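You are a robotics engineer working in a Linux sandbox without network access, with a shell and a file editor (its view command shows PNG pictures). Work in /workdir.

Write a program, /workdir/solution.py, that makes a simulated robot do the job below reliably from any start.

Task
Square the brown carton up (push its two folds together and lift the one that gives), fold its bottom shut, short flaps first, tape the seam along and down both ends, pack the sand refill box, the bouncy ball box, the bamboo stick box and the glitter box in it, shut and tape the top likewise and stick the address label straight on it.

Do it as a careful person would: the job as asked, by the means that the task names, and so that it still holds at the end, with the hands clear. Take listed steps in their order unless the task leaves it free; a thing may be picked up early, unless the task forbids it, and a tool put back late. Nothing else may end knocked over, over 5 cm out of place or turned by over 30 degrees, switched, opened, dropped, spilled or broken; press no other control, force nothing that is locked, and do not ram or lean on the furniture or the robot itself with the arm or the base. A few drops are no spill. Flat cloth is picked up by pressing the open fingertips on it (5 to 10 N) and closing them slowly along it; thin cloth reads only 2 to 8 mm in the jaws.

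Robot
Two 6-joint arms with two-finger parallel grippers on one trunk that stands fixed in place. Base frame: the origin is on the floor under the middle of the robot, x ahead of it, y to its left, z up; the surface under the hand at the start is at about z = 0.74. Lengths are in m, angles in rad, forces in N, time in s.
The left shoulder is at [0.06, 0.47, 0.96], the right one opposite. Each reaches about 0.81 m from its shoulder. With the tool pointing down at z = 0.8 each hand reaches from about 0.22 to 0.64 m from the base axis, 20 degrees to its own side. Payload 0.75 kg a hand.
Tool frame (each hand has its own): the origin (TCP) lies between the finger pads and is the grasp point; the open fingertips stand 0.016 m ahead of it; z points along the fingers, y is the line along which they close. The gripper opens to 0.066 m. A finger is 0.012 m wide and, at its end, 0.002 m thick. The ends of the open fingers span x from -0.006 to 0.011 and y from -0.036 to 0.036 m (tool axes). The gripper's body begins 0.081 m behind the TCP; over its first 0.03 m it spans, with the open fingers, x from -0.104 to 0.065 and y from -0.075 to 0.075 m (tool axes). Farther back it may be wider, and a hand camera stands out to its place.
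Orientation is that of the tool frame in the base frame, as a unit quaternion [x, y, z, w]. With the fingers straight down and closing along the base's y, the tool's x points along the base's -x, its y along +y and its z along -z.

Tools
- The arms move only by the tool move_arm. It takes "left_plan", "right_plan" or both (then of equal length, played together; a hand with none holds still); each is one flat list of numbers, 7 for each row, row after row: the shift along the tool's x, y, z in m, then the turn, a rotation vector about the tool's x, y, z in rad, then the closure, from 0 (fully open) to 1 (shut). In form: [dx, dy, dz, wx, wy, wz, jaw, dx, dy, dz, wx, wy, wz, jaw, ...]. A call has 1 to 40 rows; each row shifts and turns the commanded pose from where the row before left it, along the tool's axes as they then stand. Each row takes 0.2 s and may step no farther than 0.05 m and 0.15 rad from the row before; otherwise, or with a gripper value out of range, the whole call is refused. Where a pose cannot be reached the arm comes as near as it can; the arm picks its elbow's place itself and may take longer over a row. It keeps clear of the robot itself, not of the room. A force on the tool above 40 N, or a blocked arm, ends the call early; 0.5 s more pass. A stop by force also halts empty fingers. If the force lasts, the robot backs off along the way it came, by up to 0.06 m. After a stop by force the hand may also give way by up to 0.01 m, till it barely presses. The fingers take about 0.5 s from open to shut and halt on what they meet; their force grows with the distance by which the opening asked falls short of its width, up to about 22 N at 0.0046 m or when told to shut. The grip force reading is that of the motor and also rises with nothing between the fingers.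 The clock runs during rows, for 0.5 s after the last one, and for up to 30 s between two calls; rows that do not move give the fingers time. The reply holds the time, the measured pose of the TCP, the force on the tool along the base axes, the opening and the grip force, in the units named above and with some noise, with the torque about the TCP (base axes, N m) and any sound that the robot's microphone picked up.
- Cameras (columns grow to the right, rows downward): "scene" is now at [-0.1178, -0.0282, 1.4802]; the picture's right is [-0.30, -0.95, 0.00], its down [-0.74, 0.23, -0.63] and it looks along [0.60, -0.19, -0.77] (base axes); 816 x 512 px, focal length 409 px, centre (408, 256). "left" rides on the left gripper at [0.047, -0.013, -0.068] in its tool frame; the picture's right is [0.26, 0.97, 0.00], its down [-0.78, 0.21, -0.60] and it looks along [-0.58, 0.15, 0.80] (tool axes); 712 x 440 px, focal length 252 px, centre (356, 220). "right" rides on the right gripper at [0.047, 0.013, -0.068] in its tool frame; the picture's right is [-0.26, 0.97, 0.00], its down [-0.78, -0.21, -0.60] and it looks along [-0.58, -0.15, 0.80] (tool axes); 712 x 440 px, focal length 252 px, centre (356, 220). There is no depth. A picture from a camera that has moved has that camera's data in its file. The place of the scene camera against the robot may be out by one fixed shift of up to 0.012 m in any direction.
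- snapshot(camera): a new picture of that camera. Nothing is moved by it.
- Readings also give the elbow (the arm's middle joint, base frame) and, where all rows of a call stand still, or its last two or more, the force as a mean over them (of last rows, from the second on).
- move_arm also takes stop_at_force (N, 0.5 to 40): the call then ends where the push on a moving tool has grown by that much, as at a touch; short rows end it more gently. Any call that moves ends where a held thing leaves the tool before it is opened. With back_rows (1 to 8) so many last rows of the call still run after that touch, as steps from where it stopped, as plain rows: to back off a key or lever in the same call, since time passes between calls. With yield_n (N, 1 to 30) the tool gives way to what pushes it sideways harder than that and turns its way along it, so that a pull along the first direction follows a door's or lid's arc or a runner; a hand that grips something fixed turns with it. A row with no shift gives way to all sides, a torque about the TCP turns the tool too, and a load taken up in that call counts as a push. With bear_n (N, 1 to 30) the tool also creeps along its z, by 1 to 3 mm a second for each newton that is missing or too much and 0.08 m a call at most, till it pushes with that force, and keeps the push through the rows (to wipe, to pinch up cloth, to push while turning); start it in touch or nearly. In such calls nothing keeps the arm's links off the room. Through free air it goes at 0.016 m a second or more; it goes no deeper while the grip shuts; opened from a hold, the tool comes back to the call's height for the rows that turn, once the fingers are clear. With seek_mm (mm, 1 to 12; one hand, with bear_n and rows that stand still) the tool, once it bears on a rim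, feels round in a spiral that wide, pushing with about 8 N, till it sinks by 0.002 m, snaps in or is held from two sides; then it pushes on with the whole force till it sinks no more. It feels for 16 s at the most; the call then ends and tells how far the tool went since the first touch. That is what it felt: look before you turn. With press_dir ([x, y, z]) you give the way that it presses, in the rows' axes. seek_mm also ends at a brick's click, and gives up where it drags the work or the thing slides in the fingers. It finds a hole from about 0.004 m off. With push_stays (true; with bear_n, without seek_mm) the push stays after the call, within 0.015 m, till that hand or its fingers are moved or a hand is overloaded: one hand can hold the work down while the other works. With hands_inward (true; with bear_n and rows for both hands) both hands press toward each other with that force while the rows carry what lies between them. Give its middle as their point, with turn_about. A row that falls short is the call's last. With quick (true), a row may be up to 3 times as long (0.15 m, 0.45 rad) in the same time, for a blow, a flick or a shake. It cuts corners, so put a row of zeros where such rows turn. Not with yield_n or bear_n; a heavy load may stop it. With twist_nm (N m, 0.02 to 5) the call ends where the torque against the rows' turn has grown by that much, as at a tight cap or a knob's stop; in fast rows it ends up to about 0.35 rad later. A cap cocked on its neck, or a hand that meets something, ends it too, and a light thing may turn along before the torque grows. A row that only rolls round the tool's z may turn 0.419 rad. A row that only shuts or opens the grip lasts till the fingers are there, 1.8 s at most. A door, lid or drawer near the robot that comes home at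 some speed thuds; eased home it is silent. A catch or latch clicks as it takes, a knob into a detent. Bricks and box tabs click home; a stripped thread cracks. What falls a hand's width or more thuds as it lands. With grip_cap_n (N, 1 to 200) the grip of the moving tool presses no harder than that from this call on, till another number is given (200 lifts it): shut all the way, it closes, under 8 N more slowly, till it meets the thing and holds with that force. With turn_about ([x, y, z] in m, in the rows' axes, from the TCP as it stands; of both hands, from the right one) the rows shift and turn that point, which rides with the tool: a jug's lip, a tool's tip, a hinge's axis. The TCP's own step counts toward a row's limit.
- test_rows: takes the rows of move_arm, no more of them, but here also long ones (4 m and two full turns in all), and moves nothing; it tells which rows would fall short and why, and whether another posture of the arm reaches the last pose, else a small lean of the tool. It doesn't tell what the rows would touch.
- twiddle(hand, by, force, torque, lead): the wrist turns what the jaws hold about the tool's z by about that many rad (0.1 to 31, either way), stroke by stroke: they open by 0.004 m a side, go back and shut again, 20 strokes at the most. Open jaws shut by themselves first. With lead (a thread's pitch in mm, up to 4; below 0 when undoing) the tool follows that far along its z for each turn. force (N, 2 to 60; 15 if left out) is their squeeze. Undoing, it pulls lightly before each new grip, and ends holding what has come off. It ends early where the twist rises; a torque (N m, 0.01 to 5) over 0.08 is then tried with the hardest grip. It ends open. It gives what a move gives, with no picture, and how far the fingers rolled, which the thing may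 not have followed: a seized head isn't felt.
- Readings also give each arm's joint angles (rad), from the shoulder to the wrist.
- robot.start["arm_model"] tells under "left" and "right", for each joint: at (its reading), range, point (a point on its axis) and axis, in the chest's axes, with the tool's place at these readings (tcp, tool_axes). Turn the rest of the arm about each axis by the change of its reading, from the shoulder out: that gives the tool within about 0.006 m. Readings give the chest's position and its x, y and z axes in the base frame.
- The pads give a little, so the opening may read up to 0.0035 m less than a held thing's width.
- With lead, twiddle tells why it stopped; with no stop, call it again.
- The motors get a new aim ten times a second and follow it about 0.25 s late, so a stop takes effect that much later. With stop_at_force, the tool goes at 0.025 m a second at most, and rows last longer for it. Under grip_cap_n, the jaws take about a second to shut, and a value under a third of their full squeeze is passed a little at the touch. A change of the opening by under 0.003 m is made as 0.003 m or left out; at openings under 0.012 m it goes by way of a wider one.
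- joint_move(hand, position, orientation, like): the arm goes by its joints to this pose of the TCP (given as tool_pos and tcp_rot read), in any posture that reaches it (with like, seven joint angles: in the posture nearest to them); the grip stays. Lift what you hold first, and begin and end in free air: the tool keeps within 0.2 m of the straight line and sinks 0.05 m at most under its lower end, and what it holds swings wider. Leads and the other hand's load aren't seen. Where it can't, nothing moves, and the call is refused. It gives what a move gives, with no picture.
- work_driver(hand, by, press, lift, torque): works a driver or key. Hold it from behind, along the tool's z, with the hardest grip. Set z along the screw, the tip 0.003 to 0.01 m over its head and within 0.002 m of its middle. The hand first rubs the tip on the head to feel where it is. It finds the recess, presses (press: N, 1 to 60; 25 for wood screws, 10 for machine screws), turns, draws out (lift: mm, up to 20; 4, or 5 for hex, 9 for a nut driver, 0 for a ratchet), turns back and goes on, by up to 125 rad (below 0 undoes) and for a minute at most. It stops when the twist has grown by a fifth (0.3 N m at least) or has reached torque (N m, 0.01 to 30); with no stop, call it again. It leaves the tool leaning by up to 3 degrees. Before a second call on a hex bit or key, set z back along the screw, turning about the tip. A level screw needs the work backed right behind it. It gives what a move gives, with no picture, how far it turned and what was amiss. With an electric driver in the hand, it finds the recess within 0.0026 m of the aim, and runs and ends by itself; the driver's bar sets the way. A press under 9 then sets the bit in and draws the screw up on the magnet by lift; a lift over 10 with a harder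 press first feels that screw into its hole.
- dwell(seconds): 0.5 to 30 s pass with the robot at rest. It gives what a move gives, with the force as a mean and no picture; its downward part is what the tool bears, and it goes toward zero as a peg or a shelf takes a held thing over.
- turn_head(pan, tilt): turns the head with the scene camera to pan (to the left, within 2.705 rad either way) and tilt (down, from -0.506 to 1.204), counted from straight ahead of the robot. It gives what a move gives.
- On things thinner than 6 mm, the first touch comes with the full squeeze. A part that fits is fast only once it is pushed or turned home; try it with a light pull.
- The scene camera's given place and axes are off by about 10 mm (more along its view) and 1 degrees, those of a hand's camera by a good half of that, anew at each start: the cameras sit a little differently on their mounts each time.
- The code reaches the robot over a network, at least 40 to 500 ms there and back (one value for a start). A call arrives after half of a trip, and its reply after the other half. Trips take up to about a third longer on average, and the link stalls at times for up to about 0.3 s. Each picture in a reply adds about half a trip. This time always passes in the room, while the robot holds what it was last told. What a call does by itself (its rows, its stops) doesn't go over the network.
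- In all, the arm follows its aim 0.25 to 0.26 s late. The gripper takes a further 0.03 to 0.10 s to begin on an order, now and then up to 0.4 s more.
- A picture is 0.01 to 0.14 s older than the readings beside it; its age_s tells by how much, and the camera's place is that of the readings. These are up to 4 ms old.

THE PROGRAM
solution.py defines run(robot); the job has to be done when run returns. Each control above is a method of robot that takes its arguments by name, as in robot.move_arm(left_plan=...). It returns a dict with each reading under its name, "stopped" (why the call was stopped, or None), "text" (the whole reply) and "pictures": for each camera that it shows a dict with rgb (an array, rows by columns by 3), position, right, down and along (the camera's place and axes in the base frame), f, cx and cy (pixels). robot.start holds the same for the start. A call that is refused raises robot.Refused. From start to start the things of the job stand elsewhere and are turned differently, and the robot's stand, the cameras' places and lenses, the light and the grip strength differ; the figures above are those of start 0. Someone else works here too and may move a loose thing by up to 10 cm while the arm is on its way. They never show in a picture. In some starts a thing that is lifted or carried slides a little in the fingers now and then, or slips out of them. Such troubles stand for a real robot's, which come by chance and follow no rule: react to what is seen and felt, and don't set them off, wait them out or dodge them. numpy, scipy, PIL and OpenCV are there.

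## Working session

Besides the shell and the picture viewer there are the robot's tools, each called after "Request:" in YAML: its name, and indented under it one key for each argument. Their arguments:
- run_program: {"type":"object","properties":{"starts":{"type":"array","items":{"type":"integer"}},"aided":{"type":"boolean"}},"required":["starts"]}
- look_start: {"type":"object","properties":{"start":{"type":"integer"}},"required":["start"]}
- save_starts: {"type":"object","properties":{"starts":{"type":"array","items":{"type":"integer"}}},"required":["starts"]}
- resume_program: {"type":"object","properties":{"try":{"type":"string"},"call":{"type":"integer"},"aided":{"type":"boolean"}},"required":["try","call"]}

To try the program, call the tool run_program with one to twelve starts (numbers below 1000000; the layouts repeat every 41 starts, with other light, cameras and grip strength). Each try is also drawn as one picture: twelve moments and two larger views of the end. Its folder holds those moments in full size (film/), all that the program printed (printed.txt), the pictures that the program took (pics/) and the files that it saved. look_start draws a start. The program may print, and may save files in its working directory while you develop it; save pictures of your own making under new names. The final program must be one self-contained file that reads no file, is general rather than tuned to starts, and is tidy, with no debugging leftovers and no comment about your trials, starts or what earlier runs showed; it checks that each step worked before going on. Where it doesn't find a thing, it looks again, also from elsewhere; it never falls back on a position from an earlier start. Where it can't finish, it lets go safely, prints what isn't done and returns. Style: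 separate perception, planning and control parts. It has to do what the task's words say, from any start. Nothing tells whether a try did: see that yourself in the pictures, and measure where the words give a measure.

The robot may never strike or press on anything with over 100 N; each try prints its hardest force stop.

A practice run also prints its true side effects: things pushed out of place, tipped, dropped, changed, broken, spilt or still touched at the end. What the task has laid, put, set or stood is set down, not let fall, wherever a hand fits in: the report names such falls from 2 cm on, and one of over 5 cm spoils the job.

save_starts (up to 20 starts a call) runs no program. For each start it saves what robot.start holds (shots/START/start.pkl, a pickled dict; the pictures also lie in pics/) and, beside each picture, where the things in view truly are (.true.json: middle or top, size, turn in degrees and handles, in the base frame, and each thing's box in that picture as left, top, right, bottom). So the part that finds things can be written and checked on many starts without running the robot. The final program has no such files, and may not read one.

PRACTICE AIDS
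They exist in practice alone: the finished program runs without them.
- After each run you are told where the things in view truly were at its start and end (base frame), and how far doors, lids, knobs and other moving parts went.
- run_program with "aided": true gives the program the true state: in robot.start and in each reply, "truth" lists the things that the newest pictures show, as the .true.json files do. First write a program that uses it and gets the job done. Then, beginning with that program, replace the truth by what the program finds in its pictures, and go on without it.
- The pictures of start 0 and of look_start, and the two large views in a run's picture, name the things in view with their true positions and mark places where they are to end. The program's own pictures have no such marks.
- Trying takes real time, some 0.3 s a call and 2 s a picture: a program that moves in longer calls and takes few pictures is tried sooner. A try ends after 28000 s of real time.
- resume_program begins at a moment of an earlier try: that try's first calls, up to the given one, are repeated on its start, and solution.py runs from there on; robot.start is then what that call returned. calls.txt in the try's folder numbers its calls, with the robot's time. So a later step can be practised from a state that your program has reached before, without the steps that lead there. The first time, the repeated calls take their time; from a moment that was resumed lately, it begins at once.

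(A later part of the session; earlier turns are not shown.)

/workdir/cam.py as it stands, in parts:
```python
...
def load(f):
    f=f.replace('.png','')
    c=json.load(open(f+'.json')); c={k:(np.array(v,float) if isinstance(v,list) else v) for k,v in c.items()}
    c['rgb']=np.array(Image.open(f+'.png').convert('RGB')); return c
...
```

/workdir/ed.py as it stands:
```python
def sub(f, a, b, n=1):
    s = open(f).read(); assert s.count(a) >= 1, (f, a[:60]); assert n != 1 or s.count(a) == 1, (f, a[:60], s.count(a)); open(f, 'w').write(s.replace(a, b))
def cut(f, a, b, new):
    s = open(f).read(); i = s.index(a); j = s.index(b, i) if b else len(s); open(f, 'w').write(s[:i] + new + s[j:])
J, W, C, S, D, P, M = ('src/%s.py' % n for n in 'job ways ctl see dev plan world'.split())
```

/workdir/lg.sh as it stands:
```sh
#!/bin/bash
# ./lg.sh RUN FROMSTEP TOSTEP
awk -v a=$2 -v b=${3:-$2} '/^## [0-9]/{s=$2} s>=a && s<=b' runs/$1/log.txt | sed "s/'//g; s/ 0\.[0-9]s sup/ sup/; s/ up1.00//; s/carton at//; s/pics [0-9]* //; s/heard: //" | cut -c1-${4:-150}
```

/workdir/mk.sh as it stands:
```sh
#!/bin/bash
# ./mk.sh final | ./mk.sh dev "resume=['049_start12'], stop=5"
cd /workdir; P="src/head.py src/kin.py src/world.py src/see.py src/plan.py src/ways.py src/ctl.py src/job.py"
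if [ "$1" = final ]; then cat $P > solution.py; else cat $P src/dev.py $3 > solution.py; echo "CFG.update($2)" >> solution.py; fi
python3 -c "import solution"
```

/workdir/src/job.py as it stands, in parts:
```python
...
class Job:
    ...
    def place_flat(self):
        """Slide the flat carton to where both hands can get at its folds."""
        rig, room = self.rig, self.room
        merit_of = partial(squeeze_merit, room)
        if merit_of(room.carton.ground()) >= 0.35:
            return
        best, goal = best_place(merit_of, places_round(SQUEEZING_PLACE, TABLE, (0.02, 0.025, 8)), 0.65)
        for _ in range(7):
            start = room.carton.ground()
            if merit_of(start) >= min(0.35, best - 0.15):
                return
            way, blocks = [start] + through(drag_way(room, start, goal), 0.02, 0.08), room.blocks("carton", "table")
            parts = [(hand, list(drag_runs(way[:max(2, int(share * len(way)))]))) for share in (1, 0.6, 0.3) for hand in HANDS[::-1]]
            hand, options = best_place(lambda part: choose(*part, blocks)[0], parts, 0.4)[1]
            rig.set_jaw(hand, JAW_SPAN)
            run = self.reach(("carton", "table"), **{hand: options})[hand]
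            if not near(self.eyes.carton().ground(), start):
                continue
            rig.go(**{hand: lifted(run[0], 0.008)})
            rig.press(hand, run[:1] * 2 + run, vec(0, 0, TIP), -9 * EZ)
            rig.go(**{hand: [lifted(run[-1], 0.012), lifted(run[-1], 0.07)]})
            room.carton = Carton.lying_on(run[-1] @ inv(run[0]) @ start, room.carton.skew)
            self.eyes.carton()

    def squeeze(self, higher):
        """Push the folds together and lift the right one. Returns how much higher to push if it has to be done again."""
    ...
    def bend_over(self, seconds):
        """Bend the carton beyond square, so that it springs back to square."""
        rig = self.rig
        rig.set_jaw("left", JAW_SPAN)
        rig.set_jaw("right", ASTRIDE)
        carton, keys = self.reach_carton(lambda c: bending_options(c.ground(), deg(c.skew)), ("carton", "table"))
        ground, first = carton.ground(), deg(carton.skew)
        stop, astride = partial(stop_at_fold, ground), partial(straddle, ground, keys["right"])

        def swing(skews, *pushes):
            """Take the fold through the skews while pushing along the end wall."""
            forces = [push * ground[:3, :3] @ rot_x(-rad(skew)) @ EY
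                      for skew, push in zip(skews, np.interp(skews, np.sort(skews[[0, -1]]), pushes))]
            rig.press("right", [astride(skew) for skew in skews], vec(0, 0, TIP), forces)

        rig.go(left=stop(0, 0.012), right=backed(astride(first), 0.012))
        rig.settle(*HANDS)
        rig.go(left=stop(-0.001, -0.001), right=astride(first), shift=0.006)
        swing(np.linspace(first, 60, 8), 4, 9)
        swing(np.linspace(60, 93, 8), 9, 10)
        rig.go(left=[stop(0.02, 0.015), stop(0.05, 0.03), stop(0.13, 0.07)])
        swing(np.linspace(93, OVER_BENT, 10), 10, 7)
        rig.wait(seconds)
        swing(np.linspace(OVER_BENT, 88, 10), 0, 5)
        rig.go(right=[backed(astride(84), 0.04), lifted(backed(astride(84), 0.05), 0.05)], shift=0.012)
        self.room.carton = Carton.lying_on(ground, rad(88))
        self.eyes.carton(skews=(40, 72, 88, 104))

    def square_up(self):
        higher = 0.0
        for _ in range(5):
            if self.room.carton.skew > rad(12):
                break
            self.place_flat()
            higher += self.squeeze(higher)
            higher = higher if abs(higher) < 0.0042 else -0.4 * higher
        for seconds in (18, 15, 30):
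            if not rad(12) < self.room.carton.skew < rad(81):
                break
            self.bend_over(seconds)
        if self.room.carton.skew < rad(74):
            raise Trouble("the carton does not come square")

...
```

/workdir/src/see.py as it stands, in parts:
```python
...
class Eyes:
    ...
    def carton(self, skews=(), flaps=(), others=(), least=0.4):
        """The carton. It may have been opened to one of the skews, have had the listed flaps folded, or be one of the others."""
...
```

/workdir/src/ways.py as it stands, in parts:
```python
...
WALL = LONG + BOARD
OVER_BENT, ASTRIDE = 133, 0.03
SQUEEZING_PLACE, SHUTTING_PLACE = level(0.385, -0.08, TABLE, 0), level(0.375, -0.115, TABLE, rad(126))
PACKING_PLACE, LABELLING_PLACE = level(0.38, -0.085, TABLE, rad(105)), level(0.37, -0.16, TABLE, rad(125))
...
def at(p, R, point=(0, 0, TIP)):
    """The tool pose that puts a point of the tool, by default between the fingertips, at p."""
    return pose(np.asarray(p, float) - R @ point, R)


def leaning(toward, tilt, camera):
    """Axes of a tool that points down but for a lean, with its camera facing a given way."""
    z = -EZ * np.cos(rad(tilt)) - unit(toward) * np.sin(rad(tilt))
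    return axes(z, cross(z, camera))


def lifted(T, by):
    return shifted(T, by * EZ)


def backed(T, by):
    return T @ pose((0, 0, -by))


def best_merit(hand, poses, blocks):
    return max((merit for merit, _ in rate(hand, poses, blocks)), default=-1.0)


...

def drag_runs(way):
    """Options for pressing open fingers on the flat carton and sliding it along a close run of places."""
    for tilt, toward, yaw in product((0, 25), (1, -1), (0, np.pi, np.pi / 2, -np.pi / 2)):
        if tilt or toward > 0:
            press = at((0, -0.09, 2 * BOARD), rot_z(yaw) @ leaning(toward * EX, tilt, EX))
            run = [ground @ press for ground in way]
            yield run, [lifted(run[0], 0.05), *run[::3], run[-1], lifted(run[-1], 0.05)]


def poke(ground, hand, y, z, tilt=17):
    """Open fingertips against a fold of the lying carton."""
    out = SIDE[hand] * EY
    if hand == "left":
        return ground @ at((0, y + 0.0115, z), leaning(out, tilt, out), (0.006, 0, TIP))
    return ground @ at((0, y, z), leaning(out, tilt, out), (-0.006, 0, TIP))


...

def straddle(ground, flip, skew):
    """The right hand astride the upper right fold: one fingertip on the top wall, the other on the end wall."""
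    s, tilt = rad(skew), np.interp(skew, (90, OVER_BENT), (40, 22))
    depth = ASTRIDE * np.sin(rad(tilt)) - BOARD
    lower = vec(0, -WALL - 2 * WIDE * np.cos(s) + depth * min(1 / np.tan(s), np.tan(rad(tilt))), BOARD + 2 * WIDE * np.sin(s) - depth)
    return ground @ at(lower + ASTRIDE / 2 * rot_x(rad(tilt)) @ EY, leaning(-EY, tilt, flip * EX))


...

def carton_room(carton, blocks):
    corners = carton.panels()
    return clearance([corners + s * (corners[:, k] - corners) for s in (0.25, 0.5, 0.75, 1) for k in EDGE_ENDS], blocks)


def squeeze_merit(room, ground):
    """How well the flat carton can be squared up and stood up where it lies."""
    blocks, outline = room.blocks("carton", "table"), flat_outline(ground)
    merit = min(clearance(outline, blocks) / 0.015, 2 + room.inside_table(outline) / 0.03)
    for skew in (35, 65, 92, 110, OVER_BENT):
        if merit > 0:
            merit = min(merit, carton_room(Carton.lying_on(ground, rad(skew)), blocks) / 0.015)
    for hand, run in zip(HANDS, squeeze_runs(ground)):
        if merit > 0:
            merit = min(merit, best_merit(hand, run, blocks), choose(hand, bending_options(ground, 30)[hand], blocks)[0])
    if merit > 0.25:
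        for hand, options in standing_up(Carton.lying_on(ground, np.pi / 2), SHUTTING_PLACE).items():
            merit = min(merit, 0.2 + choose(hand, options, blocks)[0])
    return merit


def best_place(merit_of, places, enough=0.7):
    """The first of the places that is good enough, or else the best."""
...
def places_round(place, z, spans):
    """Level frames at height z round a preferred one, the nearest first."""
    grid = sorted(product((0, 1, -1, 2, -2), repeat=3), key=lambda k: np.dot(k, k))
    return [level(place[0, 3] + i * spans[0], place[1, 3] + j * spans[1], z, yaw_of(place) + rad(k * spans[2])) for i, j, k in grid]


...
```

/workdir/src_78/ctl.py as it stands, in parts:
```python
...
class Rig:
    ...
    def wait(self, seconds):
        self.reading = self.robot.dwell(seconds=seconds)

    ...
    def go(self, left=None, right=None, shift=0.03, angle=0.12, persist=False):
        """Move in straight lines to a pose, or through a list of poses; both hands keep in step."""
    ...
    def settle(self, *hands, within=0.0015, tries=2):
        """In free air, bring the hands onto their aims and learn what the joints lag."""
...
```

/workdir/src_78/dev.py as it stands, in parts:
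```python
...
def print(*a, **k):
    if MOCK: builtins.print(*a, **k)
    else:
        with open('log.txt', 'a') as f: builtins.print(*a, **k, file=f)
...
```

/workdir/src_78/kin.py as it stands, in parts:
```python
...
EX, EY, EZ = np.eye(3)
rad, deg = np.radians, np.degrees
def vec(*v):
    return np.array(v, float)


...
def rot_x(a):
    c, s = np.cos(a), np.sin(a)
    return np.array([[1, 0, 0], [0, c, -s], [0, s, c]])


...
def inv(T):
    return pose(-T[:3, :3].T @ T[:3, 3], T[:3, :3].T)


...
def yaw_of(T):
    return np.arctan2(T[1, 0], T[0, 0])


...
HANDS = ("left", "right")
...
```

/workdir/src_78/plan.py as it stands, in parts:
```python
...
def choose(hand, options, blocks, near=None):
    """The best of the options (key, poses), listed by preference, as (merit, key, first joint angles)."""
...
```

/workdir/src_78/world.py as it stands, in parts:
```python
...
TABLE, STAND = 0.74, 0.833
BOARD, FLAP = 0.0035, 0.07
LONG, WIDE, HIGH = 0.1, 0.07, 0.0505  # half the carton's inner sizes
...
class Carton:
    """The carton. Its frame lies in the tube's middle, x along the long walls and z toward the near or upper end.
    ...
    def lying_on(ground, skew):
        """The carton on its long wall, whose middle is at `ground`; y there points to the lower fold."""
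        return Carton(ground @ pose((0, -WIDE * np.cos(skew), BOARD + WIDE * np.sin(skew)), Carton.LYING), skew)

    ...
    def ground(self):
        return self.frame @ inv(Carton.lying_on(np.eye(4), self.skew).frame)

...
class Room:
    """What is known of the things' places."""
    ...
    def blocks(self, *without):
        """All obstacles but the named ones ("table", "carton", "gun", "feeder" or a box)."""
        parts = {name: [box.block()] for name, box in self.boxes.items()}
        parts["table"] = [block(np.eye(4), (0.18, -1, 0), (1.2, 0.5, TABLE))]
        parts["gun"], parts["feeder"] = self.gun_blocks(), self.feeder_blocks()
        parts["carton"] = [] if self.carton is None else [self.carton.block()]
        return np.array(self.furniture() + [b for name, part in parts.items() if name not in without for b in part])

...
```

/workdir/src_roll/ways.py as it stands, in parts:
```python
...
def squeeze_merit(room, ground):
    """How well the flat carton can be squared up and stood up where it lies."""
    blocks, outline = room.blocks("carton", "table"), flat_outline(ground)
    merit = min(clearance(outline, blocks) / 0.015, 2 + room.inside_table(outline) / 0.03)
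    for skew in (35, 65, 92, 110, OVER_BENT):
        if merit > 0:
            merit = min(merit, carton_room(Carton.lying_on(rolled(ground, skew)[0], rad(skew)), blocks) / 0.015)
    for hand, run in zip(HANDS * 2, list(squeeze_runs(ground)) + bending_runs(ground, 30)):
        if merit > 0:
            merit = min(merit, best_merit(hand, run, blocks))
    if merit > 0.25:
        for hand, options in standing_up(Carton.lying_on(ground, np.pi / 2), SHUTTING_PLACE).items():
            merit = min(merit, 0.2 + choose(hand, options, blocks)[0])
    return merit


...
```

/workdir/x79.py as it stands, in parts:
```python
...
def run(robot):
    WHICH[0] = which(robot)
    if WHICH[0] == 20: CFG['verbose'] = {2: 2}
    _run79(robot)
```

```bash
cd /workdir && ./lg.sh 079_start15 2 2 250 | head -40; echo; ./lg.sh 079_start20 2 2 250 | head -16; echo;  ./lg.sh 079_start14 2 2 250 | head -30
```

```text
## 2 square the carton up: t211 call 103 real 393
t215 slr sup0.84 [363 -180 746] yaw91 up-0.00 th2 fl[0 0 -0 0] err [3 3 -0]0.2 th-0 [0 0 0 0] 
t241 slr sup0.78 [367 -173 746] yaw92 up0.00 th2 fl[0 0 -0 0] err [3 3 -0]0.2 th-0 [0 0 0 0] 
t245 slr sup0.81 [367 -173 746] yaw91 up0.00 th2 fl[0 0 -0 0] err [3 3 -0]0.3 th-0 [0 0 0 0] 
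t263 slr sup0.80 [370 -153 781] yaw92 up-0.00 th32 fl[0 0 -0 0] err [2 3 -1]0.2 th-0 [0 0 0 0] 
t275 slr sup0.84 [371 -158 775] yaw92 up-0.00 th27 fl[0 0 -0 0] err [3 3 -0]0.2 th-0 [0 0 0 0] 
t282 slr sup0.83 [371 -158 775] yaw92 up-0.00 th27 fl[0 0 -0 0] err [3 3 -0]0.3 th-0 [0 0 0 0] 
   t292.2 STOP stopped in row 8 (left hand): the force on the tool passed its limit at 42 N (the readings are from after the 
   t296.1 STOP stopped in row 3 (right hand): the force on the tool passed its limit at 51 N (the readings are from after the
t328 slr sup0.89 [381 -140 775] yaw94 up0.00 th27 fl[0 0 -0 0] err [1 3 -0]0.1 th1 [0 -0 0 0] 
t332 slr sup0.89 [381 -140 775] yaw94 up0.00 th27 fl[0 0 -0 0] err [2 3 -0]0.3 th-0 [0 -0 0 0] 
   t351.2 STOP stopped in row 10 (right hand): the held thing left the tool; the commanded pose is now the measured one
t376 slr sup0.93 [379 -82 814] yaw93 up0.00 th92 fl[0 0 -0 0] err [4 4 -0]0.3 th0 [0 -0 0 0] 

## 2 square the carton up: t150 call 93 real 291
  t154.3 l[368 41 805]e[-2 -3 3]F[-6 10 2]o66 r[381 -336 801]e[-5 4 3]F[3 0 4]o66 at[379 -144 747] yaw93 up-0.00 th2 fl[0 0 0 0]
t154 slr sup0.91 [379 -144 746] yaw93 up-0.00 th2 fl[0 0 -0 0] err [-1 -1 -0]-0.3 th-0 [0 0 0 0] 
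  t155.9 l[370 38 757]e[-0 -2 3]F[-4 6 4]o66 r[382 -331 758]e[-5 3 3]F[-2 -0 5]o66 at[379 -144 746] yaw93 up0.00 th2 fl[0 0 -0 0]
  t156.8 l[371 40 754]e[1 -1 0]F[2 -0 4]o66 r[381 -335 752]e[-5 -1 -3]F[-7 -2 4]o66 at[379 -144 746] yaw93 up0.00 th2 fl[0 0 -0 0]
  t157.6 l[370 40 754]e[0 -1 -0]F[2 -1 3]o66 r[384 -334 753]e[-2 0 -1]F[-9 -2 5]o66 at[379 -144 746] yaw93 up-0.00 th2 fl[0 0 -0 0]
  t158.9 l[369 40 743]e[-1 -0 6]F[-10 16 16]o66 r[386 -334 742]e[-0 0 4]F[-13 -4 18]o66 at[379 -144 746] yaw93 up-0.00 th2 fl[0 0 -0 0]
  t159.8 l[369 40 744]e[-1 -1 2]F[1 -2 -3]o66 r[386 -336 745]e[-1 -1 -2]F[6 3 -9]o66 at[379 -144 746] yaw93 up-0.00 th2 fl[0 0 -0 0]
  t160.7 l[369 40 744]e[-1 -1 2]F[2 -1 -5]o66 r[386 -335 746]e[-0 -0 -1]F[6 0 -7]o66 at[379 -144 746] yaw93 up-0.00 th2 fl[0 0 -0 0]
  t161.6 l[369 40 744]e[-1 -1 3]F[2 -2 -4]o66 r[387 -334 748]e[0 1 1]F[5 1 -8]o66 at[379 -144 746] yaw93 up-0.00 th2 fl[0 0 -0 0]
  t163.4 l[374 37 743]e[4 5 2]F[-13 23 11]o66 r[388 -308 747]e[3 -15 -0]F[-8 -22 7]o66 at[379 -134 746] yaw93 up-0.00 th2 fl[0 0 -0 0]
  t167.9 l[375 38 743]e[4 5 2]F[-10 20 12]o66 r[387 -290 812]e[2 -12 0]F[0 -14 -4]o66 at[379 -126 779] yaw92 up-0.00 th30 fl[0 0 -0 0]
t168 slr sup0.92 [379 -126 779] yaw92 up-0.00 th30 fl[0 0 -0 0] err [-1 -0 -0]-0.2 th-1 [0 0 0 0] 
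  t169.6 l[375 38 744]e[5 4 3]F[5 4 4]o66 r[386 -276 833]e[3 -10 2]F[-1 -10 -4]o66 at[379 -118 790] yaw92 up-0.00 th41 fl[0 0 -0 0]
  t170.9 l[375 38 746]e[5 4 4]F[5 4 2]o66 r[388 -252 855]e[5 -10 6]F[-1 -12 3]o66 at[379 -106 802] yaw92 up-0.00 th54 fl[0 0 -0 0]
  t172.4 l[376 39 747]e[5 4 5]F[3 6 -0]o66 r[388 -228 869]e[6 -8 10]F[-9 -18 18]o66 at[378 -94 809] yaw93 up-0.00 th66 fl[0 0 -0 0]

## 2 square the carton up: t172 call 92 real 356
t176 slr sup0.94 [342 -176 746] yaw82 up0.00 th2 fl[0 0 -0 0] err [5 5 -0]0.8 th-0 [0 0 0 0] 
t192 slr sup0.95 [353 -152 779] yaw81 up-0.00 th30 fl[0 0 -0 0] err [5 4 -1]0.9 th-0 [0 0 0 0] 
t202 slr sup0.95 [352 -153 776] yaw82 up0.00 th27 fl[0 0 -0 0] err [4 4 -1]0.7 th0 [0 0 0 0] 
t208 slr sup0.94 [352 -153 776] yaw82 up0.00 th27 fl[0 0 -0 0] err [4 4 -1]0.7 th0 [0 0 0 0] 
t248 slr sup0.90 [362 -96 814] yaw84 up0.00 th92 fl[-0 0 -0 0] err [5 4 -0]0.6 th-0 [0 0 0 0] 
```

```bash
cd /workdir && ./lg.sh 079_start20 2 2 250 | sed -n 17,45p; echo; ./lg.sh 079_start26 2 2 250 | head -50 | cut -c1-170 | tail -n +4; ls runs/079_start20 runs/079_start20/film | head -30
```

```text
  t173.4 l[376 38 747]e[6 4 5]F[-1 11 10]o66 r[387 -204 879]e[6 -3 14]F[-9 -13 15]o66 at[378 -82 815] yaw92 up0.00 th77 fl[0 0 -0 0]
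  t174.9 l[374 36 747]e[4 2 5]F[-2 7 8]o66 r[384 -299 829]e[-1 0 2]F[2 -0 5]o66 at[381 -129 775] yaw93 up-0.00 th27 fl[0 0 -0 0]
  t176.0 l[370 62 774]e[1 -2 0]F[7 -7 -7]o66 r[384 -300 828]e[-2 -0 2]F[2 1 6]o66 at[381 -129 775] yaw93 up-0.00 th27 fl[0 0 -0 0]
t176 slr sup0.92 [381 -129 775] yaw93 up-0.00 th27 fl[0 0 -0 0] err [-1 -1 -0]-0.3 th-0 [0 0 0 0] 
  t180.7 l[372 52 785]e[1 -0 1]F[3 -4 -2]o66 r[383 -296 832]e[-4 1 1]F[2 -0 5]o30 at[381 -129 775] yaw93 up-0.00 th27 fl[0 0 -0 0]
t181 slr sup0.86 [381 -129 775] yaw93 up-0.00 th27 fl[0 0 -0 0] err [-1 -1 -0]-0.7 th0 [0 0 0 0] 
  t182.0 l[372 42 758]e[-0 -1 2]F[-6 6 5]o66 r[381 -279 812]e[-4 -0 1]F[3 -1 5]o30 at[381 -124 773] yaw93 up-0.00 th25 fl[0 0 -0 0]
  t183.0 l[374 41 757]e[2 -2 1]F[-7 5 6]o66 r[385 -279 809]e[-0 0 -1]F[-10 -2 4]o30 at[381 -123 772] yaw93 up0.00 th24 fl[0 0 -0 0]
  t183.9 l[373 42 756]e[1 -1 -0]F[8 -6 -8]o66 r[386 -278 810]e[0 1 -0]F[-4 1 -7]o30 at[381 -123 772] yaw93 up0.00 th24 fl[0 0 -0 0]
  t185.1 l[376 41 750]e[4 -0 7]F[-9 16 18]o66 r[389 -277 802]e[4 -6 0]F[-10 -13 8]o31 at[384 -122 768] yaw93 up0.00 th20 fl[0 0 -0 0]
  t187.4 l[379 43 750]e[6 2 6]F[-10 21 22]o66 r[391 -232 865]e[12 -12 13]F[-4 -19 11]o30 at[385 -99 800] yaw93 up0.00 th53 fl[0 0 -0 0]
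  t189.7 l[382 45 748]e[9 4 4]F[-6 13 13]o66 r[389 -153 893]e[12 5 29]F[-11 -8 26]o28 at[386 -60 814] yaw93 up0.00 th90 fl[0 0 -0 0]
  t191.5 l[364 171 812]e[-3 -1 -2]F[8 -5 -8]o66 r[389 -152 893]e[12 6 29]F[-10 -7 26]o28 at[386 -60 814] yaw93 up-0.00 th90 fl[0 0 -0 0]
  t194.2 l[364 172 813]e[-3 -0 -1]F[7 -5 -7]o66 r[385 -77 849]e[9 1 17]F[-12 -14 15]o30 at[383 -38 793] yaw94 up0.00 th135 fl[0 0 -0 0]
  t215.4 l[363 173 816]e[-4 1 1]F[3 -2 -5]o66 r[384 -161 882]e[3 3 4]F[10 7 0]o29 at[381 -99 807] yaw94 up-0.00 th114 fl[0 0 -0 0]
  t217.9 l[364 173 816]e[-3 1 2]F[5 -1 -4]o66 r[384 -208 961]e[2 -3 -4]F[-0 2 -8]o30 at[381 -155 847] yaw94 up0.02 th92 fl[0 0 -0 0]
!! TROUBLE t218 square the carton up the carton is not in sight [bend_over:2157, carton:2750, carton:884, followed:2732, followed:869]
  t220.2 l[364 173 816]e[-3 1 2]F[4 -1 -4]o66 r[385 -209 962]e[2 -3 -2]F[1 2 -8]o30 at[382 -156 848] yaw94 up0.01 th91 fl[-0 0 -0 0]
  t221.7 l[365 198 863]e[-1 -1 -1]F[7 -4 -7]o66 r[385 -209 963]e[3 -4 -2]F[2 2 -7]o30 at[382 -156 848] yaw94 up0.01 th91 fl[-0 0 -0 0]
  t222.8 l[364 198 863]e[-2 -0 -1]F[9 -4 -7]o66 r[385 -209 964]e[3 -3 -1]F[3 1 -6]o30 at[383 -156 848] yaw94 up0.01 th91 fl[-0 0 -0 0]
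  t224.2 l[364 199 863]e[-2 -0 -1]F[7 -5 -5]o66 r[386 -234 1010]e[2 -3 -5]F[0 1 -8]o30 at[383 -196 872] yaw95 up0.02 th75 fl[-0 0 -0 0]
  t226.8 l[432 340 1128]e[2 1 -4]F[3 -2 -5]o66 r[340 -340 1054]e[2 -4 -4]F[11 2 1]o30 at[366 -314 906] yaw70 up-0.11 th65 fl[-0 0 -0 0]
t227 s sup0.62 [366 -314 906] yaw70 up-0.11 th65 fl[-0 0 -0 0] err [36 -4 -100]-1.1 th30 [0 -0 0 0] BAD
t227 s sup0.87 bamboo [-16 -56 848] moved [1 -1 0]-0.9 err [3 3 0]-0.9
t227 s sup0.90 bouncy [-16 34 850] moved [1 -1 0]-0.1 err [4 3 0]-0.1
t227 s sup0.82 glitte [88 -56 849] moved [7 -1 0]0.8 err [9 1 0]-0.2
t227 s sup0.86 sand r [87 37 851] moved [6 2 0]0.4 err [1 2 0]-0.6

t172 slr sup0.92 [390 -150 746] yaw90 up-0.00 th2 fl[0 0 0 0] err [2 -1 -0]-0.0 th-0 [0 -0 0 0] 
t183 slr sup0.89 [392 -128 779] yaw90 up-0.00 th30 fl[0 0 0 0] err [1 -1 -0]0.0 th-0 [0 -0 0 0] 
t190 slr sup0.94 [392 -130 774] yaw90 up0.00 th26 fl[0 0 0 0] err [2 -1 -0]-0.1 th-0 [0 0 0 0] 
t195 slr sup0.94 [392 -130 774] yaw90 up0.00 th26 fl[0 0 0 0] err [1 -1 -0]-0.0 th-0 [0 0 0 0] 
   t206.3 STOP stopped in row 4 (right hand): the held thing left the tool; the commanded pose is now the measured one
t236 slr 1.0s sup0.90 [395 67 781] yaw89 up-0.00 th32 fl[0 0 0 0] err [2 -1 -0]0.0 th-0 [0 -0 0 0] 
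!! TROUBLE t236 square the carton up the right hand cannot get at its work [bend_over:2136, reach_carton:1940, reach:1934, begin:1825]
t244 s sup0.93 [394 67 781] yaw89 up-0.00 th32 fl[0 0 0 0] err [1 -1 -0]0.2 th0 [0 0 0 0] 
t244 s sup0.86 gun moved [-0 -1 0]0.3 err [1 -0 0]0.3
t244 s sup0.90 sand r [-13 -58 851] moved [4 -3 0]-0.2 err [4 -3 0]-0.2
t244 s sup0.90 bouncy [-14 31 850] moved [3 -4 0]-0.3 err [4 -3 0]-0.3
t244 s sup0.84 bamboo [90 -58 848] moved [9 -3 0]0.1 err [9 -3 0]0.1
t244 s sup0.85 glitte [82 31 849] moved [1 -4 0]0.3 err [1 -3 0]0.3
!! TROUBLE t244 square the carton up the right hand cannot get at its work [bend_over:2136, reach_carton:1940, reach:1934, begin:1825]
t251 s sup0.93 [395 67 780] yaw89 up0.00 th32 fl[0 0 0 0] err [2 -1 -0]0.1 th-0 [0 -0 0 0] 
t251 s sup0.86 gun moved [-0 -0 0]-0.0 err [1 -0 0]0.3
t251 s sup0.90 sand r [-13 -58 851] moved [-0 0 0]-0.0 err [4 -3 0]-0.3
t251 s sup0.90 bouncy [-14 31 850] moved [-0 -0 0]-0.0 err [4 -3 0]-0.3
t251 s sup0.84 bamboo [90 -58 848] moved [0 -0 0]0.0 err [9 -3 0]0.1
t251 s sup0.85 glitte [83 31 849] moved [0 -0 0]-0.0 err [2 -3 0]0.2
!! TROUBLE t251 square the carton up the right hand cannot get at its work [bend_over:2136, reach_carton:1940, reach:1934, begin:1825]
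t258 s sup0.93 [394 67 781] yaw89 up-0.00 th32 fl[0 0 0 0] err [2 -1 -0]0.2 th-0 [0 -0 0 0] 
t258 s sup0.86 gun moved [-0 0 0]0.0 err [1 -0 0]0.3
t258 s sup0.90 sand r [-13 -58 851] moved [0 -0 0]0.0 err [4 -3 0]-0.3
t258 s sup0.90 bouncy [-14 31 850] moved [-0 -0 0]0.0 err [4 -3 0]-0.3
t258 s sup0.84 bamboo [90 -58 848] moved [-0 0 0]0.1 err [9 -3 0]0.2
t258 s sup0.85 glitte [83 32 849] moved [0 0 0]-0.0 err [2 -2 0]0.2
!! TROUBLE t258 square the carton up the right hand cannot get at its work [bend_over:2136, reach_carton:1940, reach:1934, begin:1825]
t265 s sup0.93 [394 67 781] yaw89 up-0.00 th32 fl[0 0 0 0] err [2 -1 -0]0.1 th-0 [0 -0 0 0] 
t265 s sup0.87 gun moved [0 -0 0]-0.0 err [1 -0 0]0.3
t265 s sup0.90 sand r [-13 -58 851] moved [0 0 0]0.0 err [4 -3 0]-0.2
t265 s sup0.90 bouncy [-14 31 850] moved [-0 -0 0]0.0 err [4 -3 0]-0.3
t265 s sup0.84 bamboo [90 -58 848] moved [0 -0 0]-0.0 err [9 -3 0]0.2
t265 s sup0.85 glitte [83 31 849] moved [-0 -0 0]0.0 err [2 -3 0]0.2
runs/079_start20:
calls.txt
film
film.png
log.txt
looks.pkl
pics
printed.txt
solution.py
states.pkl

runs/079_start20/film:
00_0s.png
01_87s.png
02_158s.png
03_185s.png
04_218s.png
05_228s.png
06_235s.png
07_242s.png
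08_243s.png
09_250s.png
10_258s.png
11_258s.png
```

```bash
cd /workdir && cp -r src src_79 && cat > e_.py <<'EOF'
from ed import *
sub(W, "OVER_BENT, ASTRIDE = 133, 0.03\n", "OVER_BENT, ASTRIDE = 133, 0.038\n")
cut(W, "def straddle(", "def carton_room", '''def straddle(ground, flip, skew, out=0.0):
    """The right hand astride the upper right fold: one fingertip on the top wall, the other on the end wall."""
    s, tilt = rad(skew), np.interp(skew, (90, OVER_BENT), (40, 23))
    depth = ASTRIDE * np.sin(rad(tilt)) - BOARD
    lower = vec(0, -WALL - 2 * WIDE * np.cos(s) + depth * min(1 / np.tan(s), np.tan(rad(tilt))), BOARD + 2 * WIDE * np.sin(s) - depth)
    return ground @ at(lower + ASTRIDE / 2 * rot_x(rad(tilt)) @ EY - out * EY, leaning(-EY, tilt, flip * EX))


def stop_at_fold(ground, out, z, tilt=42):
    """The left hand as a stop at the lower left fold; the more it is tilted, the farther the wall can swing over it."""
    return poke(ground, "left", WALL + out, z, tilt)


LOW_STOP, STOP_AWAY = (0, 0.008, 58), [(0.02, 0.016, 58), (0.05, 0.03, 50), (0.13, 0.07, 42)]


def bending_options(ground, skew):
    def own(flip):
        return [backed(straddle(ground, flip, skew, 0.013), 0.045)] + [straddle(ground, flip, s) for s in (skew, 60, 92, OVER_BENT)]

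    return {"left": [(None, [stop_at_fold(ground, *spot) for spot in ((0.01, 0.04), (0, 0.003), LOW_STOP, *STOP_AWAY[1:])])],
            "right": [(flip, own(flip)) for flip in (1, -1)]}


def bending_merit(room, ground, skew):
    return min(choose(hand, options, room.blocks("carton", "table"))[0] for hand, options in bending_options(ground, skew).items())


''')
sub(W, '''            merit = min(merit, best_merit(hand, run, blocks), choose(hand, bending_options(ground, 30)[hand], blocks)[0])
''', '''            merit = min(merit, best_merit(hand, run, blocks))
    if merit > 0:
        merit = min(merit, bending_merit(room, ground, 30))
''')
sub(W, "def drag_runs(way):", "def drag_runs(way, rise):")
sub(W, "yield run, [lifted(run[0], 0.05), *run[::3], run[-1], lifted(run[-1], 0.05)]", "yield run, [lifted(run[0], rise), *run[::3], run[-1], lifted(run[-1], rise)]")
sub(J, '''            parts = [(hand, list(drag_runs(way[:max(2, int(share * len(way)))]))) for share in (1, 0.6, 0.3) for hand in HANDS[::-1]]
''', '''            rise = 0.045 + 2 * WIDE * np.sin(room.carton.skew)
            parts = [(hand, list(drag_runs(way[:max(2, int(share * len(way)))], rise))) for share in (1, 0.6, 0.3) for hand in HANDS[::-1]]
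''')
sub(J, '''lifted(run[-1], 0.012), lifted(run[-1], 0.07)]})
            room.carton = Carton.lying_on(run[-1] @ inv(run[0]) @ start, room.carton.skew)
            self.eyes.carton()
''', '''lifted(run[-1], 0.012), lifted(run[-1], rise + 0.02)]})
            room.carton = Carton.lying_on(run[-1] @ inv(run[0]) @ start, room.carton.skew)
            self.eyes.carton(skews=(2, 18, 32, 46) if room.carton.skew > rad(8) else ())
''')
cut(J, "        rig.go(left=stop(0, 0.012), right=backed(astride(first), 0.012))", "        rig.wait(seconds)\n        swing(", '''        rig.go(left=stop(0, 0.012), right=backed(astride(first, 0.013), 0.014))
        rig.settle(*HANDS)
        rig.go(left=[stop(0, 0.004), stop(-0.001, -0.001)], right=[astride(first, 0.013), astride(first)], shift=0.007)
        swing(np.linspace(first, 68, 9), 4, 9.5)
        rig.go(left=stop(*LOW_STOP), angle=0.06)
        swing(np.linspace(68, 104, 9), 9.5, 11)
        rig.go(left=[stop(*spot) for spot in STOP_AWAY])
        swing(np.linspace(104, OVER_BENT, 8), 11, 6.5)
''')
cut(J, "    def square_up(self):", "        if self.room.carton.skew < rad(74):", '''    def square_up(self):
        room, higher, holds = self.room, 0.0, [18, 15, 30]
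        for _ in range(8):
            skew = deg(room.carton.skew)
            if skew > 81 or not holds:
                break
            if skew < 12 or skew < 55 and bending_merit(room, room.carton.ground(), skew) < 0:
                self.place_flat()
            if room.carton.skew > rad(12):
                self.bend_over(holds.pop(0))
            else:
                higher += self.squeeze(higher)
                higher = higher if abs(higher) < 0.0042 else -0.4 * higher
''')
sub(J, "        if self.room.carton.skew < rad(74):", "        if room.carton.skew < rad(74):")
EOF
python3 e_.py && ./mk.sh dev "truth=True" && cat u2.py && cat > t_.py <<'EOF'
from u2 import *
import glob
for f in sorted(glob.glob('runs/07[789]_start*/states.pkl')):
    D=pickle.load(open(f,'rb'))
    if 3 not in D or 2 not in D: continue
    room=Room(); room.__dict__.update(pickle.loads(D[2]['state'])['room'])
    g0=room.carton.ground()
    r3=pickle.loads(D[3]['state'])['room']; g=r3['carton'].ground()
    b=room.blocks('carton','table')
    o=bending_options(g,27)
    print(f[5:17], 'g', (g[:2,3]*1000).round(), round(deg(yaw_of(g))), 'L %.2f R %.2f'%tuple(choose(h,o[h],b)[0] for h in HANDS), 'sq0 %.2f'%squeeze_merit(room,g0), 'best %.2f'%best_place(partial(squeeze_merit,room), places_round(SQUEEZING_PLACE, TABLE, (0.02, 0.025, 8)), 0.65)[0])
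EOF
timeout 250 python3 t_.py
```

```text
from data import *
from solution import *
from builtins import print
class Refused(Exception): pass
def room_of(n,step):
    D=pickle.load(open(f'runs/073_start{n}/states.pkl','rb')); d=pickle.loads(D[step]['state']); r=Room(); r.__dict__.update(d['room']); return r,d
if __name__=='__main__':
  room,_=room_of(2,13)
  for z in (ON_FLAPS,ON_BOTTOM):
    rim=level(0.37,-0.12,z+HIGH,rad(126)); run=taping_run(rim,GUN_GRIP)
    m,q=max(rate('right',run,room.blocks('carton','gun')),key=lambda k:k[0]); print('merit',m)
    for k,T in zip(TAPE_KEYS,run):
        w=follow('right',steps(forward('right',q),T),q); q=w[-1]
        Tt,elbow,wrist,ax=chain('right',q); lev=T[:3,3]-np.array([SHOULDER['right']]*2+[elbow]+[wrist]*3); J=np.vstack([np.cross(ax,lev).T,ax.T])
        print(np.round(k,3),q,'wrist',mm(wrist),'smin %.3f'%np.linalg.svd(J)[1][-1])
  for z in (ON_FLAPS,ON_BOTTOM):
    print('z',z)
    for y in (-0.12,-0.14,-0.16,-0.18,-0.2):
      row=[]
      for x,yaw in product((0.355,0.37,0.385),(124,128,133)):
        rim=level(x,y,z+HIGH,rad(yaw)); b=room.blocks('carton','gun')
        row.append('%.1f/%.1f/%.1f'%(best_merit('left',[hold_beside_seam(rim,0)],b),best_merit('left',holding_run(rim),b),best_merit('right',taping_run(rim,GUN_GRIP),b)))
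      print(y,*row)
  room,d=room_of(10,7); j=d['job']; print(j['gun_home'][:3,3],deg(yaw_of(j['gun_home'])),j['gun_grip'][:3,3])
  for g in (GUN_GRIP,j['gun_grip']): print([round(best_merit('right',run[::-1],room.blocks('table')),1) for _,run in gun_options(j['gun_home'],g)])
  print([round(best_merit('right',run,room.blocks('table')),1) for _,run in gun_options(j['gun_home'],GUN_GRIP)])
  print(postures('right',j['gun_home']@GUN_GRIP,-0.2),postures('right',j['gun_home']@j['gun_grip'],-0.2))
078_start12/ g [394. -78.] 0 L 0.30 R 1.00 sq0 0.30 best 0.30
078_start13/ g [390. -88.] 1 L 0.30 R 1.00 sq0 -1.00 best 0.30
078_start14/ g [ 363. -109.] -5 L 0.30 R 1.00 sq0 0.30 best 0.30
078_start15/ g [ 375. -180.] 6 L 0.30 R 1.00 sq0 0.30 best 0.30
078_start16/ g [397. -73.] 0 L 0.12 R 0.86 sq0 -0.77 best 0.30
078_start17/ g [399. -82.] -1 L 0.30 R 1.00 sq0 -0.35 best 0.30
078_start18/ g [ 413. -134.] 2 L 0.30 R 1.00 sq0 0.30 best 0.30
078_start19/ g [ 352. -200.] 3 L 0.30 R 1.00 sq0 0.30 best 0.30
078_start20/ g [ 387. -147.] 4 L 0.30 R 1.00 sq0 0.30 best 0.30
078_start22/ g [358. -92.] 6 L 0.30 R 1.00 sq0 -0.19 best 0.30
078_start23/ g [389. -99.] -2 L 0.30 R 1.00 sq0 -1.00 best 0.30
078_start28/ g [ 400. -124.] -1 L 0.30 R 1.00 sq0 -1.00 best 0.30
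079_start14/ g [367. -95.] -6 L 0.30 R 1.00 sq0 0.30 best 0.30
079_start15/ g [383. -81.] 4 L 0.30 R 1.00 sq0 0.30 best 0.30
079_start20/ g [ 401. -349.] -15 L -inf R 1.00 sq0 0.30 best 0.30
079_start22/ g [358. -81.] 6 L 0.30 R 1.00 sq0 -0.19 best 0.30
079_start24/ g [398. -86.] 0 L 0.30 R 1.00 sq0 0.30 best 0.30
079_start25/ g [395. -96.] 0 L 0.30 R 1.00 sq0 -0.60 best 0.30
079_start27/ g [407. -63.] -14 L 0.30 R 1.00 sq0 0.30 best 0.30
079_start28/ g [401. -90.] 0 L 0.30 R 1.00 sq0 -1.00 best 0.30
079_start29/ g [ 407. -132.] -2 L 0.30 R 0.92 sq0 -inf best 0.30
079_start30/ g [ 397. -102.] -5 L 0.30 R 1.00 sq0 0.30 best 0.30
```

```bash
cd /workdir && grep -n "def \|^class " src/see.py && sed -n '/^def find_box/,/^def /p' src/see.py && sed -n '/    def followed/,/    def gun/p' src/see.py
```

```text
17:def ramp(v, width):
21:def twist(v):
25:def sample(image, uv):
30:class View:
33:    def __init__(self, camera, reading, calibration, loads):
45:    def placed(self, calibration):
54:    def calibrate(self, calibration):
68:    def pixels(self, points):
72:    def on_plane(self, uv, z):
78:    def painted(self, parts, shrink=1):
86:    def mask(self, colour):
109:    def filled(mask, bridge):
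120:    def overlap(self, shapes):
131:    def blobs(self, colour):
142:class Outline:
145:    def __init__(self, view, colour, parts, spacing=0.006, only=None):
168:    def points(self, parts):
172:    def depth_behind(slabs, points):
180:    def match(self, reach):
199:    def agreement(self, within=0.002):
205:def refine(sights, x, spread, reaches):
227:def climb(score, x, step):
242:class Model:
245:    def __init__(self, build, shapes_of, x, spread):
248:    def thing(self):
251:    def shapes(self, x):
254:    def sights(self, views, x):
258:    def fit(self, views, reaches=(24, 12, 6, 4)):
262:    def support(self, views):
268:    def merit(self, views):
274:    def search(self, views, places, yaws):
276:        def score(x):
286:    def scan(self, views, index, values, part):
288:        def score(value):
296:def prism(middle, radius, *heights):
306:def numbers(frame):
310:def gun_shapes(frame):
314:def gun_model(frame):
318:def near_gun_model(frame):
324:def held_gun_model(frame):
330:def label_model(frame):
336:def held_label_model(frame):
338:    def strips(x):
348:def box_model(name, box):
353:def carton_model(carton, skew_spread=0.04, flap_spread=4):
354:    def lying(x):
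357:    def standing(x):
360:    def shapes(c):
369:def found(views, model_for, colour, z, yaws, most=4, within=lambda place: True):
381:def slot_darkness(view, ground):
389:def table_bounds(view):
404:def calibrated(views, models, calibration):
409:    def remembered(key, function, x):
414:    def sights(x):
434:def yaws_to(end, step):
438:def find_flat_carton(views):
447:def find_gun(views):
451:def find_label(views):
457:def find_box(views, name, floors=(TABLE,), tumbled=False, others=()):
459:    def possible(z, place):
469:class Eyes:
474:    def __init__(self, robot, rig, room):
478:    def view(self, camera, hide_loads=True):
482:    def views_of(self, point):
484:        def faces(T):
490:    def record(self, models):
495:    def survey(self, stand_back):
528:    def hand_views(self, stand_back, count):
539:    def followed(self, name, views, models, find, least=0.4):
548:    def carton(self, skews=(), flaps=(), others=(), least=0.4):
554:        def search(views):
566:    def shut_on_top(self, carton):
574:    def box(self, name):
582:    def gun(self):
591:    def everything(self):
599:    def grip_on_gun(self, grip):
605:    def feeder(self):
610:    def label_waits(self):
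616:    def label_in_hand(self, hold):
625:    def label_on(self, rim):
632:    def shows(self, name, box):
def find_box(views, name, floors=(TABLE,), tumbled=False, others=()):
    """A box on one of the floors, but not within other things; `tumbled` allows for any face being up."""
    def possible(z, place):
        return (place[0] < 0.187) == (z == STAND) and (len(others) == 0 or clearance(place, np.array(others)) > 0.012)

    a, b, c = BOX_SIZES[name]
    fits = [found(views, partial(box_model, name, Box(pose((z + size[2] / 2) * EZ), size)), BOX_COLOURS[name], z + 0.02,
                  yaws_to(180, 20), within=partial(possible, z))
            for z in floors for size in [(a, b, c), (a, c, b), (b, c, a)][:3 if tumbled else 1]]
    return max(fits, key=lambda k: k[0])


class Eyes:
    """Takes the pictures and keeps the room's record of the things up to date."""

    SURE = 0.55

    def __init__(self, robot, rig, room):
        self.robot, self.rig, self.room = robot, rig, room
        self.calibration = np.zeros(len(CALIBRATION_SPREAD))

    def view(self, camera, hide_loads=True):
        reading = {**self.rig.reading, **self.robot.snapshot(camera=camera)}
        return View(camera, reading, self.calibration, {hand: self.rig.arms[hand].load if hide_loads else None for hand in HANDS})

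    def views_of(self, point):
        """Pictures from the head, and from each hand that is near the point and faces it."""
        def faces(T):
            way = apply(inv(T), point) - HAND_CAMERA
            return np.linalg.norm(way) < 0.38 and unit(way) @ HAND_CAMERA_AXIS > 0.55

        return [self.view(camera) for camera in ["scene"] + [hand for hand in HANDS if faces(self.rig.pose(hand))]]

    def record(self, models):
        room, things = self.room, {name: model.thing() for name, model in models.items()}
        room.carton, room.gun, room.feeder = (things.get(name) for name in ("carton", "gun", "label"))
        room.boxes = {name: things[name] for name in BOX_SIZES if name in things}

    def survey(self, stand_back):
        """Find all things, and calibrate the arms and cameras on them."""
        finders = {"carton": find_flat_carton, "gun": find_gun, "label": find_label,
                   **{name: partial(find_box, name=name) for name in BOX_SIZES}}
        missing = list(finders)
        for attempt, pan in enumerate((0, 0, 0.15, -0.15)):
            self.robot.turn_head(pan=HEAD_PAN + pan, tilt=HEAD_TILT)
            stand_back()
            first = self.view("scene")
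            self.room.table_front, self.room.leaflet_front, self.room.table_left = table_bounds(first)
            fits = {name: find([first]) for name, find in finders.items()}
            models = {name: model for name, (merit, model) in fits.items() if merit > 0.65}
            if "carton" not in models:
                continue
            self.record(models)
            views = self.hand_views(stand_back, 6 + attempt)
            views.insert(0, self.view("scene"))
            if any(model.support(views[:1]) < 0.5 * model.support([first]) for model in models.values()):
                continue
            calibration = calibrated(views, list(models.values()), self.calibration)
            for view in views:
                view.calibrate(calibration)
            models = {name: models[name] if name in models and models[name].support(views) > self.SURE else find(views)[1]
                      for name, find in finders.items()}
            missing = [name for name, model in models.items() if model is None or model.support(views) < 0.45]
            if not missing:
                self.calibration = calibration
                for hand in HANDS:
                    self.rig.set_offset(hand, calibration[CALIBRATION[hand]][:6])
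                self.room.table_front, self.room.leaflet_front, self.room.table_left = table_bounds(views[0])
                return self.record(models)
        raise Trouble(f"the {' and the '.join(missing)} cannot be found")

    def hand_views(self, stand_back, count):
        rig, views = self.rig, []
        blocks = np.vstack([self.room.blocks(), [block(np.eye(4), (0.18, -1, 0), (1.2, 0.5, 0.785))]])
        for hand in HANDS:
            for q in survey_postures(hand, self.room.carton.frame[:3, 3], blocks, rig.arms[hand].aim, count):
                with suppress(Trouble):
                    rig.travel(blocks, **{hand: q})
                views.append(self.view(hand))
            stand_back()
        return views

    def followed(self, name, views, models, find, least=0.4):
        """The model that fits best where it was expected; failing that, the thing is searched for afresh."""
        model = max((model.fit(views) for model in models), key=lambda m: m.merit(views))
        if model.support(views) < self.SURE:
            model = max([model] + [m for m in find(views)[1:] if m is not None], key=lambda m: m.merit(views))
        if model.support(views) < least:
            raise Trouble(f"the {name} is not in sight")
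        return model

    def carton(self, skews=(), flaps=(), others=(), least=0.4):
        """The carton. It may have been opened to one of the skews, have had the listed flaps folded, or be one of the others."""
        old = self.room.carton
        guesses = [Carton.lying_on(old.ground(), rad(skew)) for skew in skews] or [old, *others]
        views, spread = self.views_of(old.frame[:3, 3]), 0.1 if skews else 0.04

        def search(views):
            places = [shifted(old.frame, (x, y, 0))[:3, 3] for x, y in product(np.linspace(-0.1, 0.1, 5), repeat=2)]
            square = [Carton.lying_on(old.ground(), np.pi / 2)] * bool(old.lies() and old.skew > rad(60))
            models = [carton_model(guess, spread) for guess in guesses + square]
            return [None] + [m.search(views[:1], places, m.x[2] + vec(-0.5, 0, 0.5)).fit(views) for m in models]

        model = self.followed("carton", views, [carton_model(guess, spread) for guess in guesses], search, least)
        for k in flaps:
            model.scan(views, 4 + k, np.arange(-42, 100, 6), 3 * k + 1)
        self.room.carton = model.fit(views, (6, 4)).thing()
        return self.room.carton

    def shut_on_top(self, carton):
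        """Whether an evenly lit face is seen where a shut end would be uppermost, and not the shaded inside."""
        view, (x, y) = self.view("scene"), np.meshgrid(np.linspace(-0.085, 0.085, 30), np.linspace(-0.055, 0.055, 20))
        top = level(*carton.frame[:2, 3], ON_FLAPS + HIGH, yaw_of(carton.frame))
        uv = view.pixels(apply(view.inward @ top, np.dstack([x, y, 0 * x])))
        shade = sample(view.brightness, uv)[sample(view.blind, uv) == 0]
        return len(shade) > 100 and np.percentile(shade, 15) > 0.8 * np.percentile(shade, 90)

    def box(self, name):
        old = self.room.boxes[name]
        find = partial(find_box, name=name, floors=(TABLE, STAND), tumbled=True, others=self.room.gun_blocks())
        self.room.boxes[name] = box = self.followed(name, self.views_of(old.frame[:3, 3]), [box_model(name, old)], find).thing()
        if box.frame[:3, 0] @ old.frame[:3, 0] < 0:
            box.frame = box.frame @ level(0, 0, 0, np.pi)
        return box

    def gun(self):
        views = self.views_of(apply(self.room.gun, ROLL))
        self.room.gun = self.followed("tape gun", views, [gun_model(self.room.gun)], find_gun).thing()
        if views[-1].camera == "right":
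            model = near_gun_model(self.room.gun).fit(views[-1:], (12, 6, 4, 4))
            if model.support(views[-1:]) > self.SURE:
                self.room.gun = model.thing()
        return self.room.gun

    def everything(self):
        """Look for all loose things anew."""
        room = self.room
        looks = [self.carton] * (room.carton is not None) + [self.gun] * (room.gun is not None)
        for look in looks + [partial(self.box, name) for name in room.boxes]:
            with suppress(Trouble):
                look()

    def grip_on_gun(self, grip):
        """The tool's pose in the frame of the gun that it holds."""
        tool, views = self.rig.pose("right"), [self.view(camera, False) for camera in ("right", "scene")]
        views[0].blind[1:-1, 1:-1] = 0
        return inv(held_gun_model(tool @ inv(grip)).fit(views, (40, 24, 12, 8, 4, 4)).thing()) @ tool

    def feeder(self):
        old = self.room.feeder
        self.room.feeder = self.followed("label", self.views_of(old[:3, 3]), [label_model(old)], find_label).thing()
        return self.room.feeder

    def label_waits(self):
        """Whether the label lies on the feeder."""
        with suppress(Trouble):
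            return self.feeder() is not None
        return False

    def label_in_hand(self, hold):
        """By how many degrees the label is turned in the left hand, or None if it is not seen there."""
        views, frame = [self.view("scene", False)], self.rig.pose("left") @ inv(hold)
        models = [held_label_model(frame) for _ in range(3)]
        for model, yaw in zip(models, (0, 0.2, -0.2)):
            model.x[5] = yaw
        model = max((model.fit(views, (20, 12, 8, 6, 4, 4)) for model in models), key=lambda m: m.merit(views))
        return deg(model.x[5]) if model.merit(views) > 0.75 else None

    def label_on(self, rim):
        """The label's frame in that of the carton's top, or None if it does not lie there."""
        views, top = self.views_of(rim[:3, 3]), lifted(rim, BOARD)
        places = [apply(top, (x, y, 0)) for x, y in product((-0.03, 0, 0.03), (-0.02, 0.02))]
        model = label_model(top).search(views[:1], places, yaw_of(top) + vec(-0.3, 0, 0.3)).fit(views, (10, 6, 4))
        return inv(rim) @ model.thing() if model.merit(views) > 0.7 else None

    def shows(self, name, box):
        """Whether the box's colour is seen on its top face."""
        top = box.corners()[None, 1::2]
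        return any((view.mask(BOX_COLOURS[name]) * view.painted(apply(view.inward, top)) * (1 - view.blind)).sum()
                   > 0.00025 * (view.f / np.linalg.norm(apply(view.inward, top[0, 0]))) ** 2 for view in self.views_of(top[0, 0]))
    def followed(self, name, views, models, find, least=0.4):
        """The model that fits best where it was expected; failing that, the thing is searched for afresh."""
        model = max((model.fit(views) for model in models), key=lambda m: m.merit(views))
        if model.support(views) < self.SURE:
            model = max([model] + [m for m in find(views)[1:] if m is not None], key=lambda m: m.merit(views))
        if model.support(views) < least:
            raise Trouble(f"the {name} is not in sight")
        return model

    def carton(self, skews=(), flaps=(), others=(), least=0.4):
        """The carton. It may have been opened to one of the skews, have had the listed flaps folded, or be one of the others."""
        old = self.room.carton
        guesses = [Carton.lying_on(old.ground(), rad(skew)) for skew in skews] or [old, *others]
        views, spread = self.views_of(old.frame[:3, 3]), 0.1 if skews else 0.04

        def search(views):
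            places = [shifted(old.frame, (x, y, 0))[:3, 3] for x, y in product(np.linspace(-0.1, 0.1, 5), repeat=2)]
            square = [Carton.lying_on(old.ground(), np.pi / 2)] * bool(old.lies() and old.skew > rad(60))
            models = [carton_model(guess, spread) for guess in guesses + square]
            return [None] + [m.search(views[:1], places, m.x[2] + vec(-0.5, 0, 0.5)).fit(views) for m in models]

        model = self.followed("carton", views, [carton_model(guess, spread) for guess in guesses], search, least)
        for k in flaps:
            model.scan(views, 4 + k, np.arange(-42, 100, 6), 3 * k + 1)
        self.room.carton = model.fit(views, (6, 4)).thing()
        return self.room.carton

    def shut_on_top(self, carton):
        """Whether an evenly lit face is seen where a shut end would be uppermost, and not the shaded inside."""
        view, (x, y) = self.view("scene"), np.meshgrid(np.linspace(-0.085, 0.085, 30), np.linspace(-0.055, 0.055, 20))
        top = level(*carton.frame[:2, 3], ON_FLAPS + HIGH, yaw_of(carton.frame))
        uv = view.pixels(apply(view.inward @ top, np.dstack([x, y, 0 * x])))
        shade = sample(view.brightness, uv)[sample(view.blind, uv) == 0]
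        return len(shade) > 100 and np.percentile(shade, 15) > 0.8 * np.percentile(shade, 90)

    def box(self, name):
        old = self.room.boxes[name]
        find = partial(find_box, name=name, floors=(TABLE, STAND), tumbled=True, others=self.room.gun_blocks())
        self.room.boxes[name] = box = self.followed(name, self.views_of(old.frame[:3, 3]), [box_model(name, old)], find).thing()
        if box.frame[:3, 0] @ old.frame[:3, 0] < 0:
            box.frame = box.frame @ level(0, 0, 0, np.pi)
        return box

    def gun(self):
```

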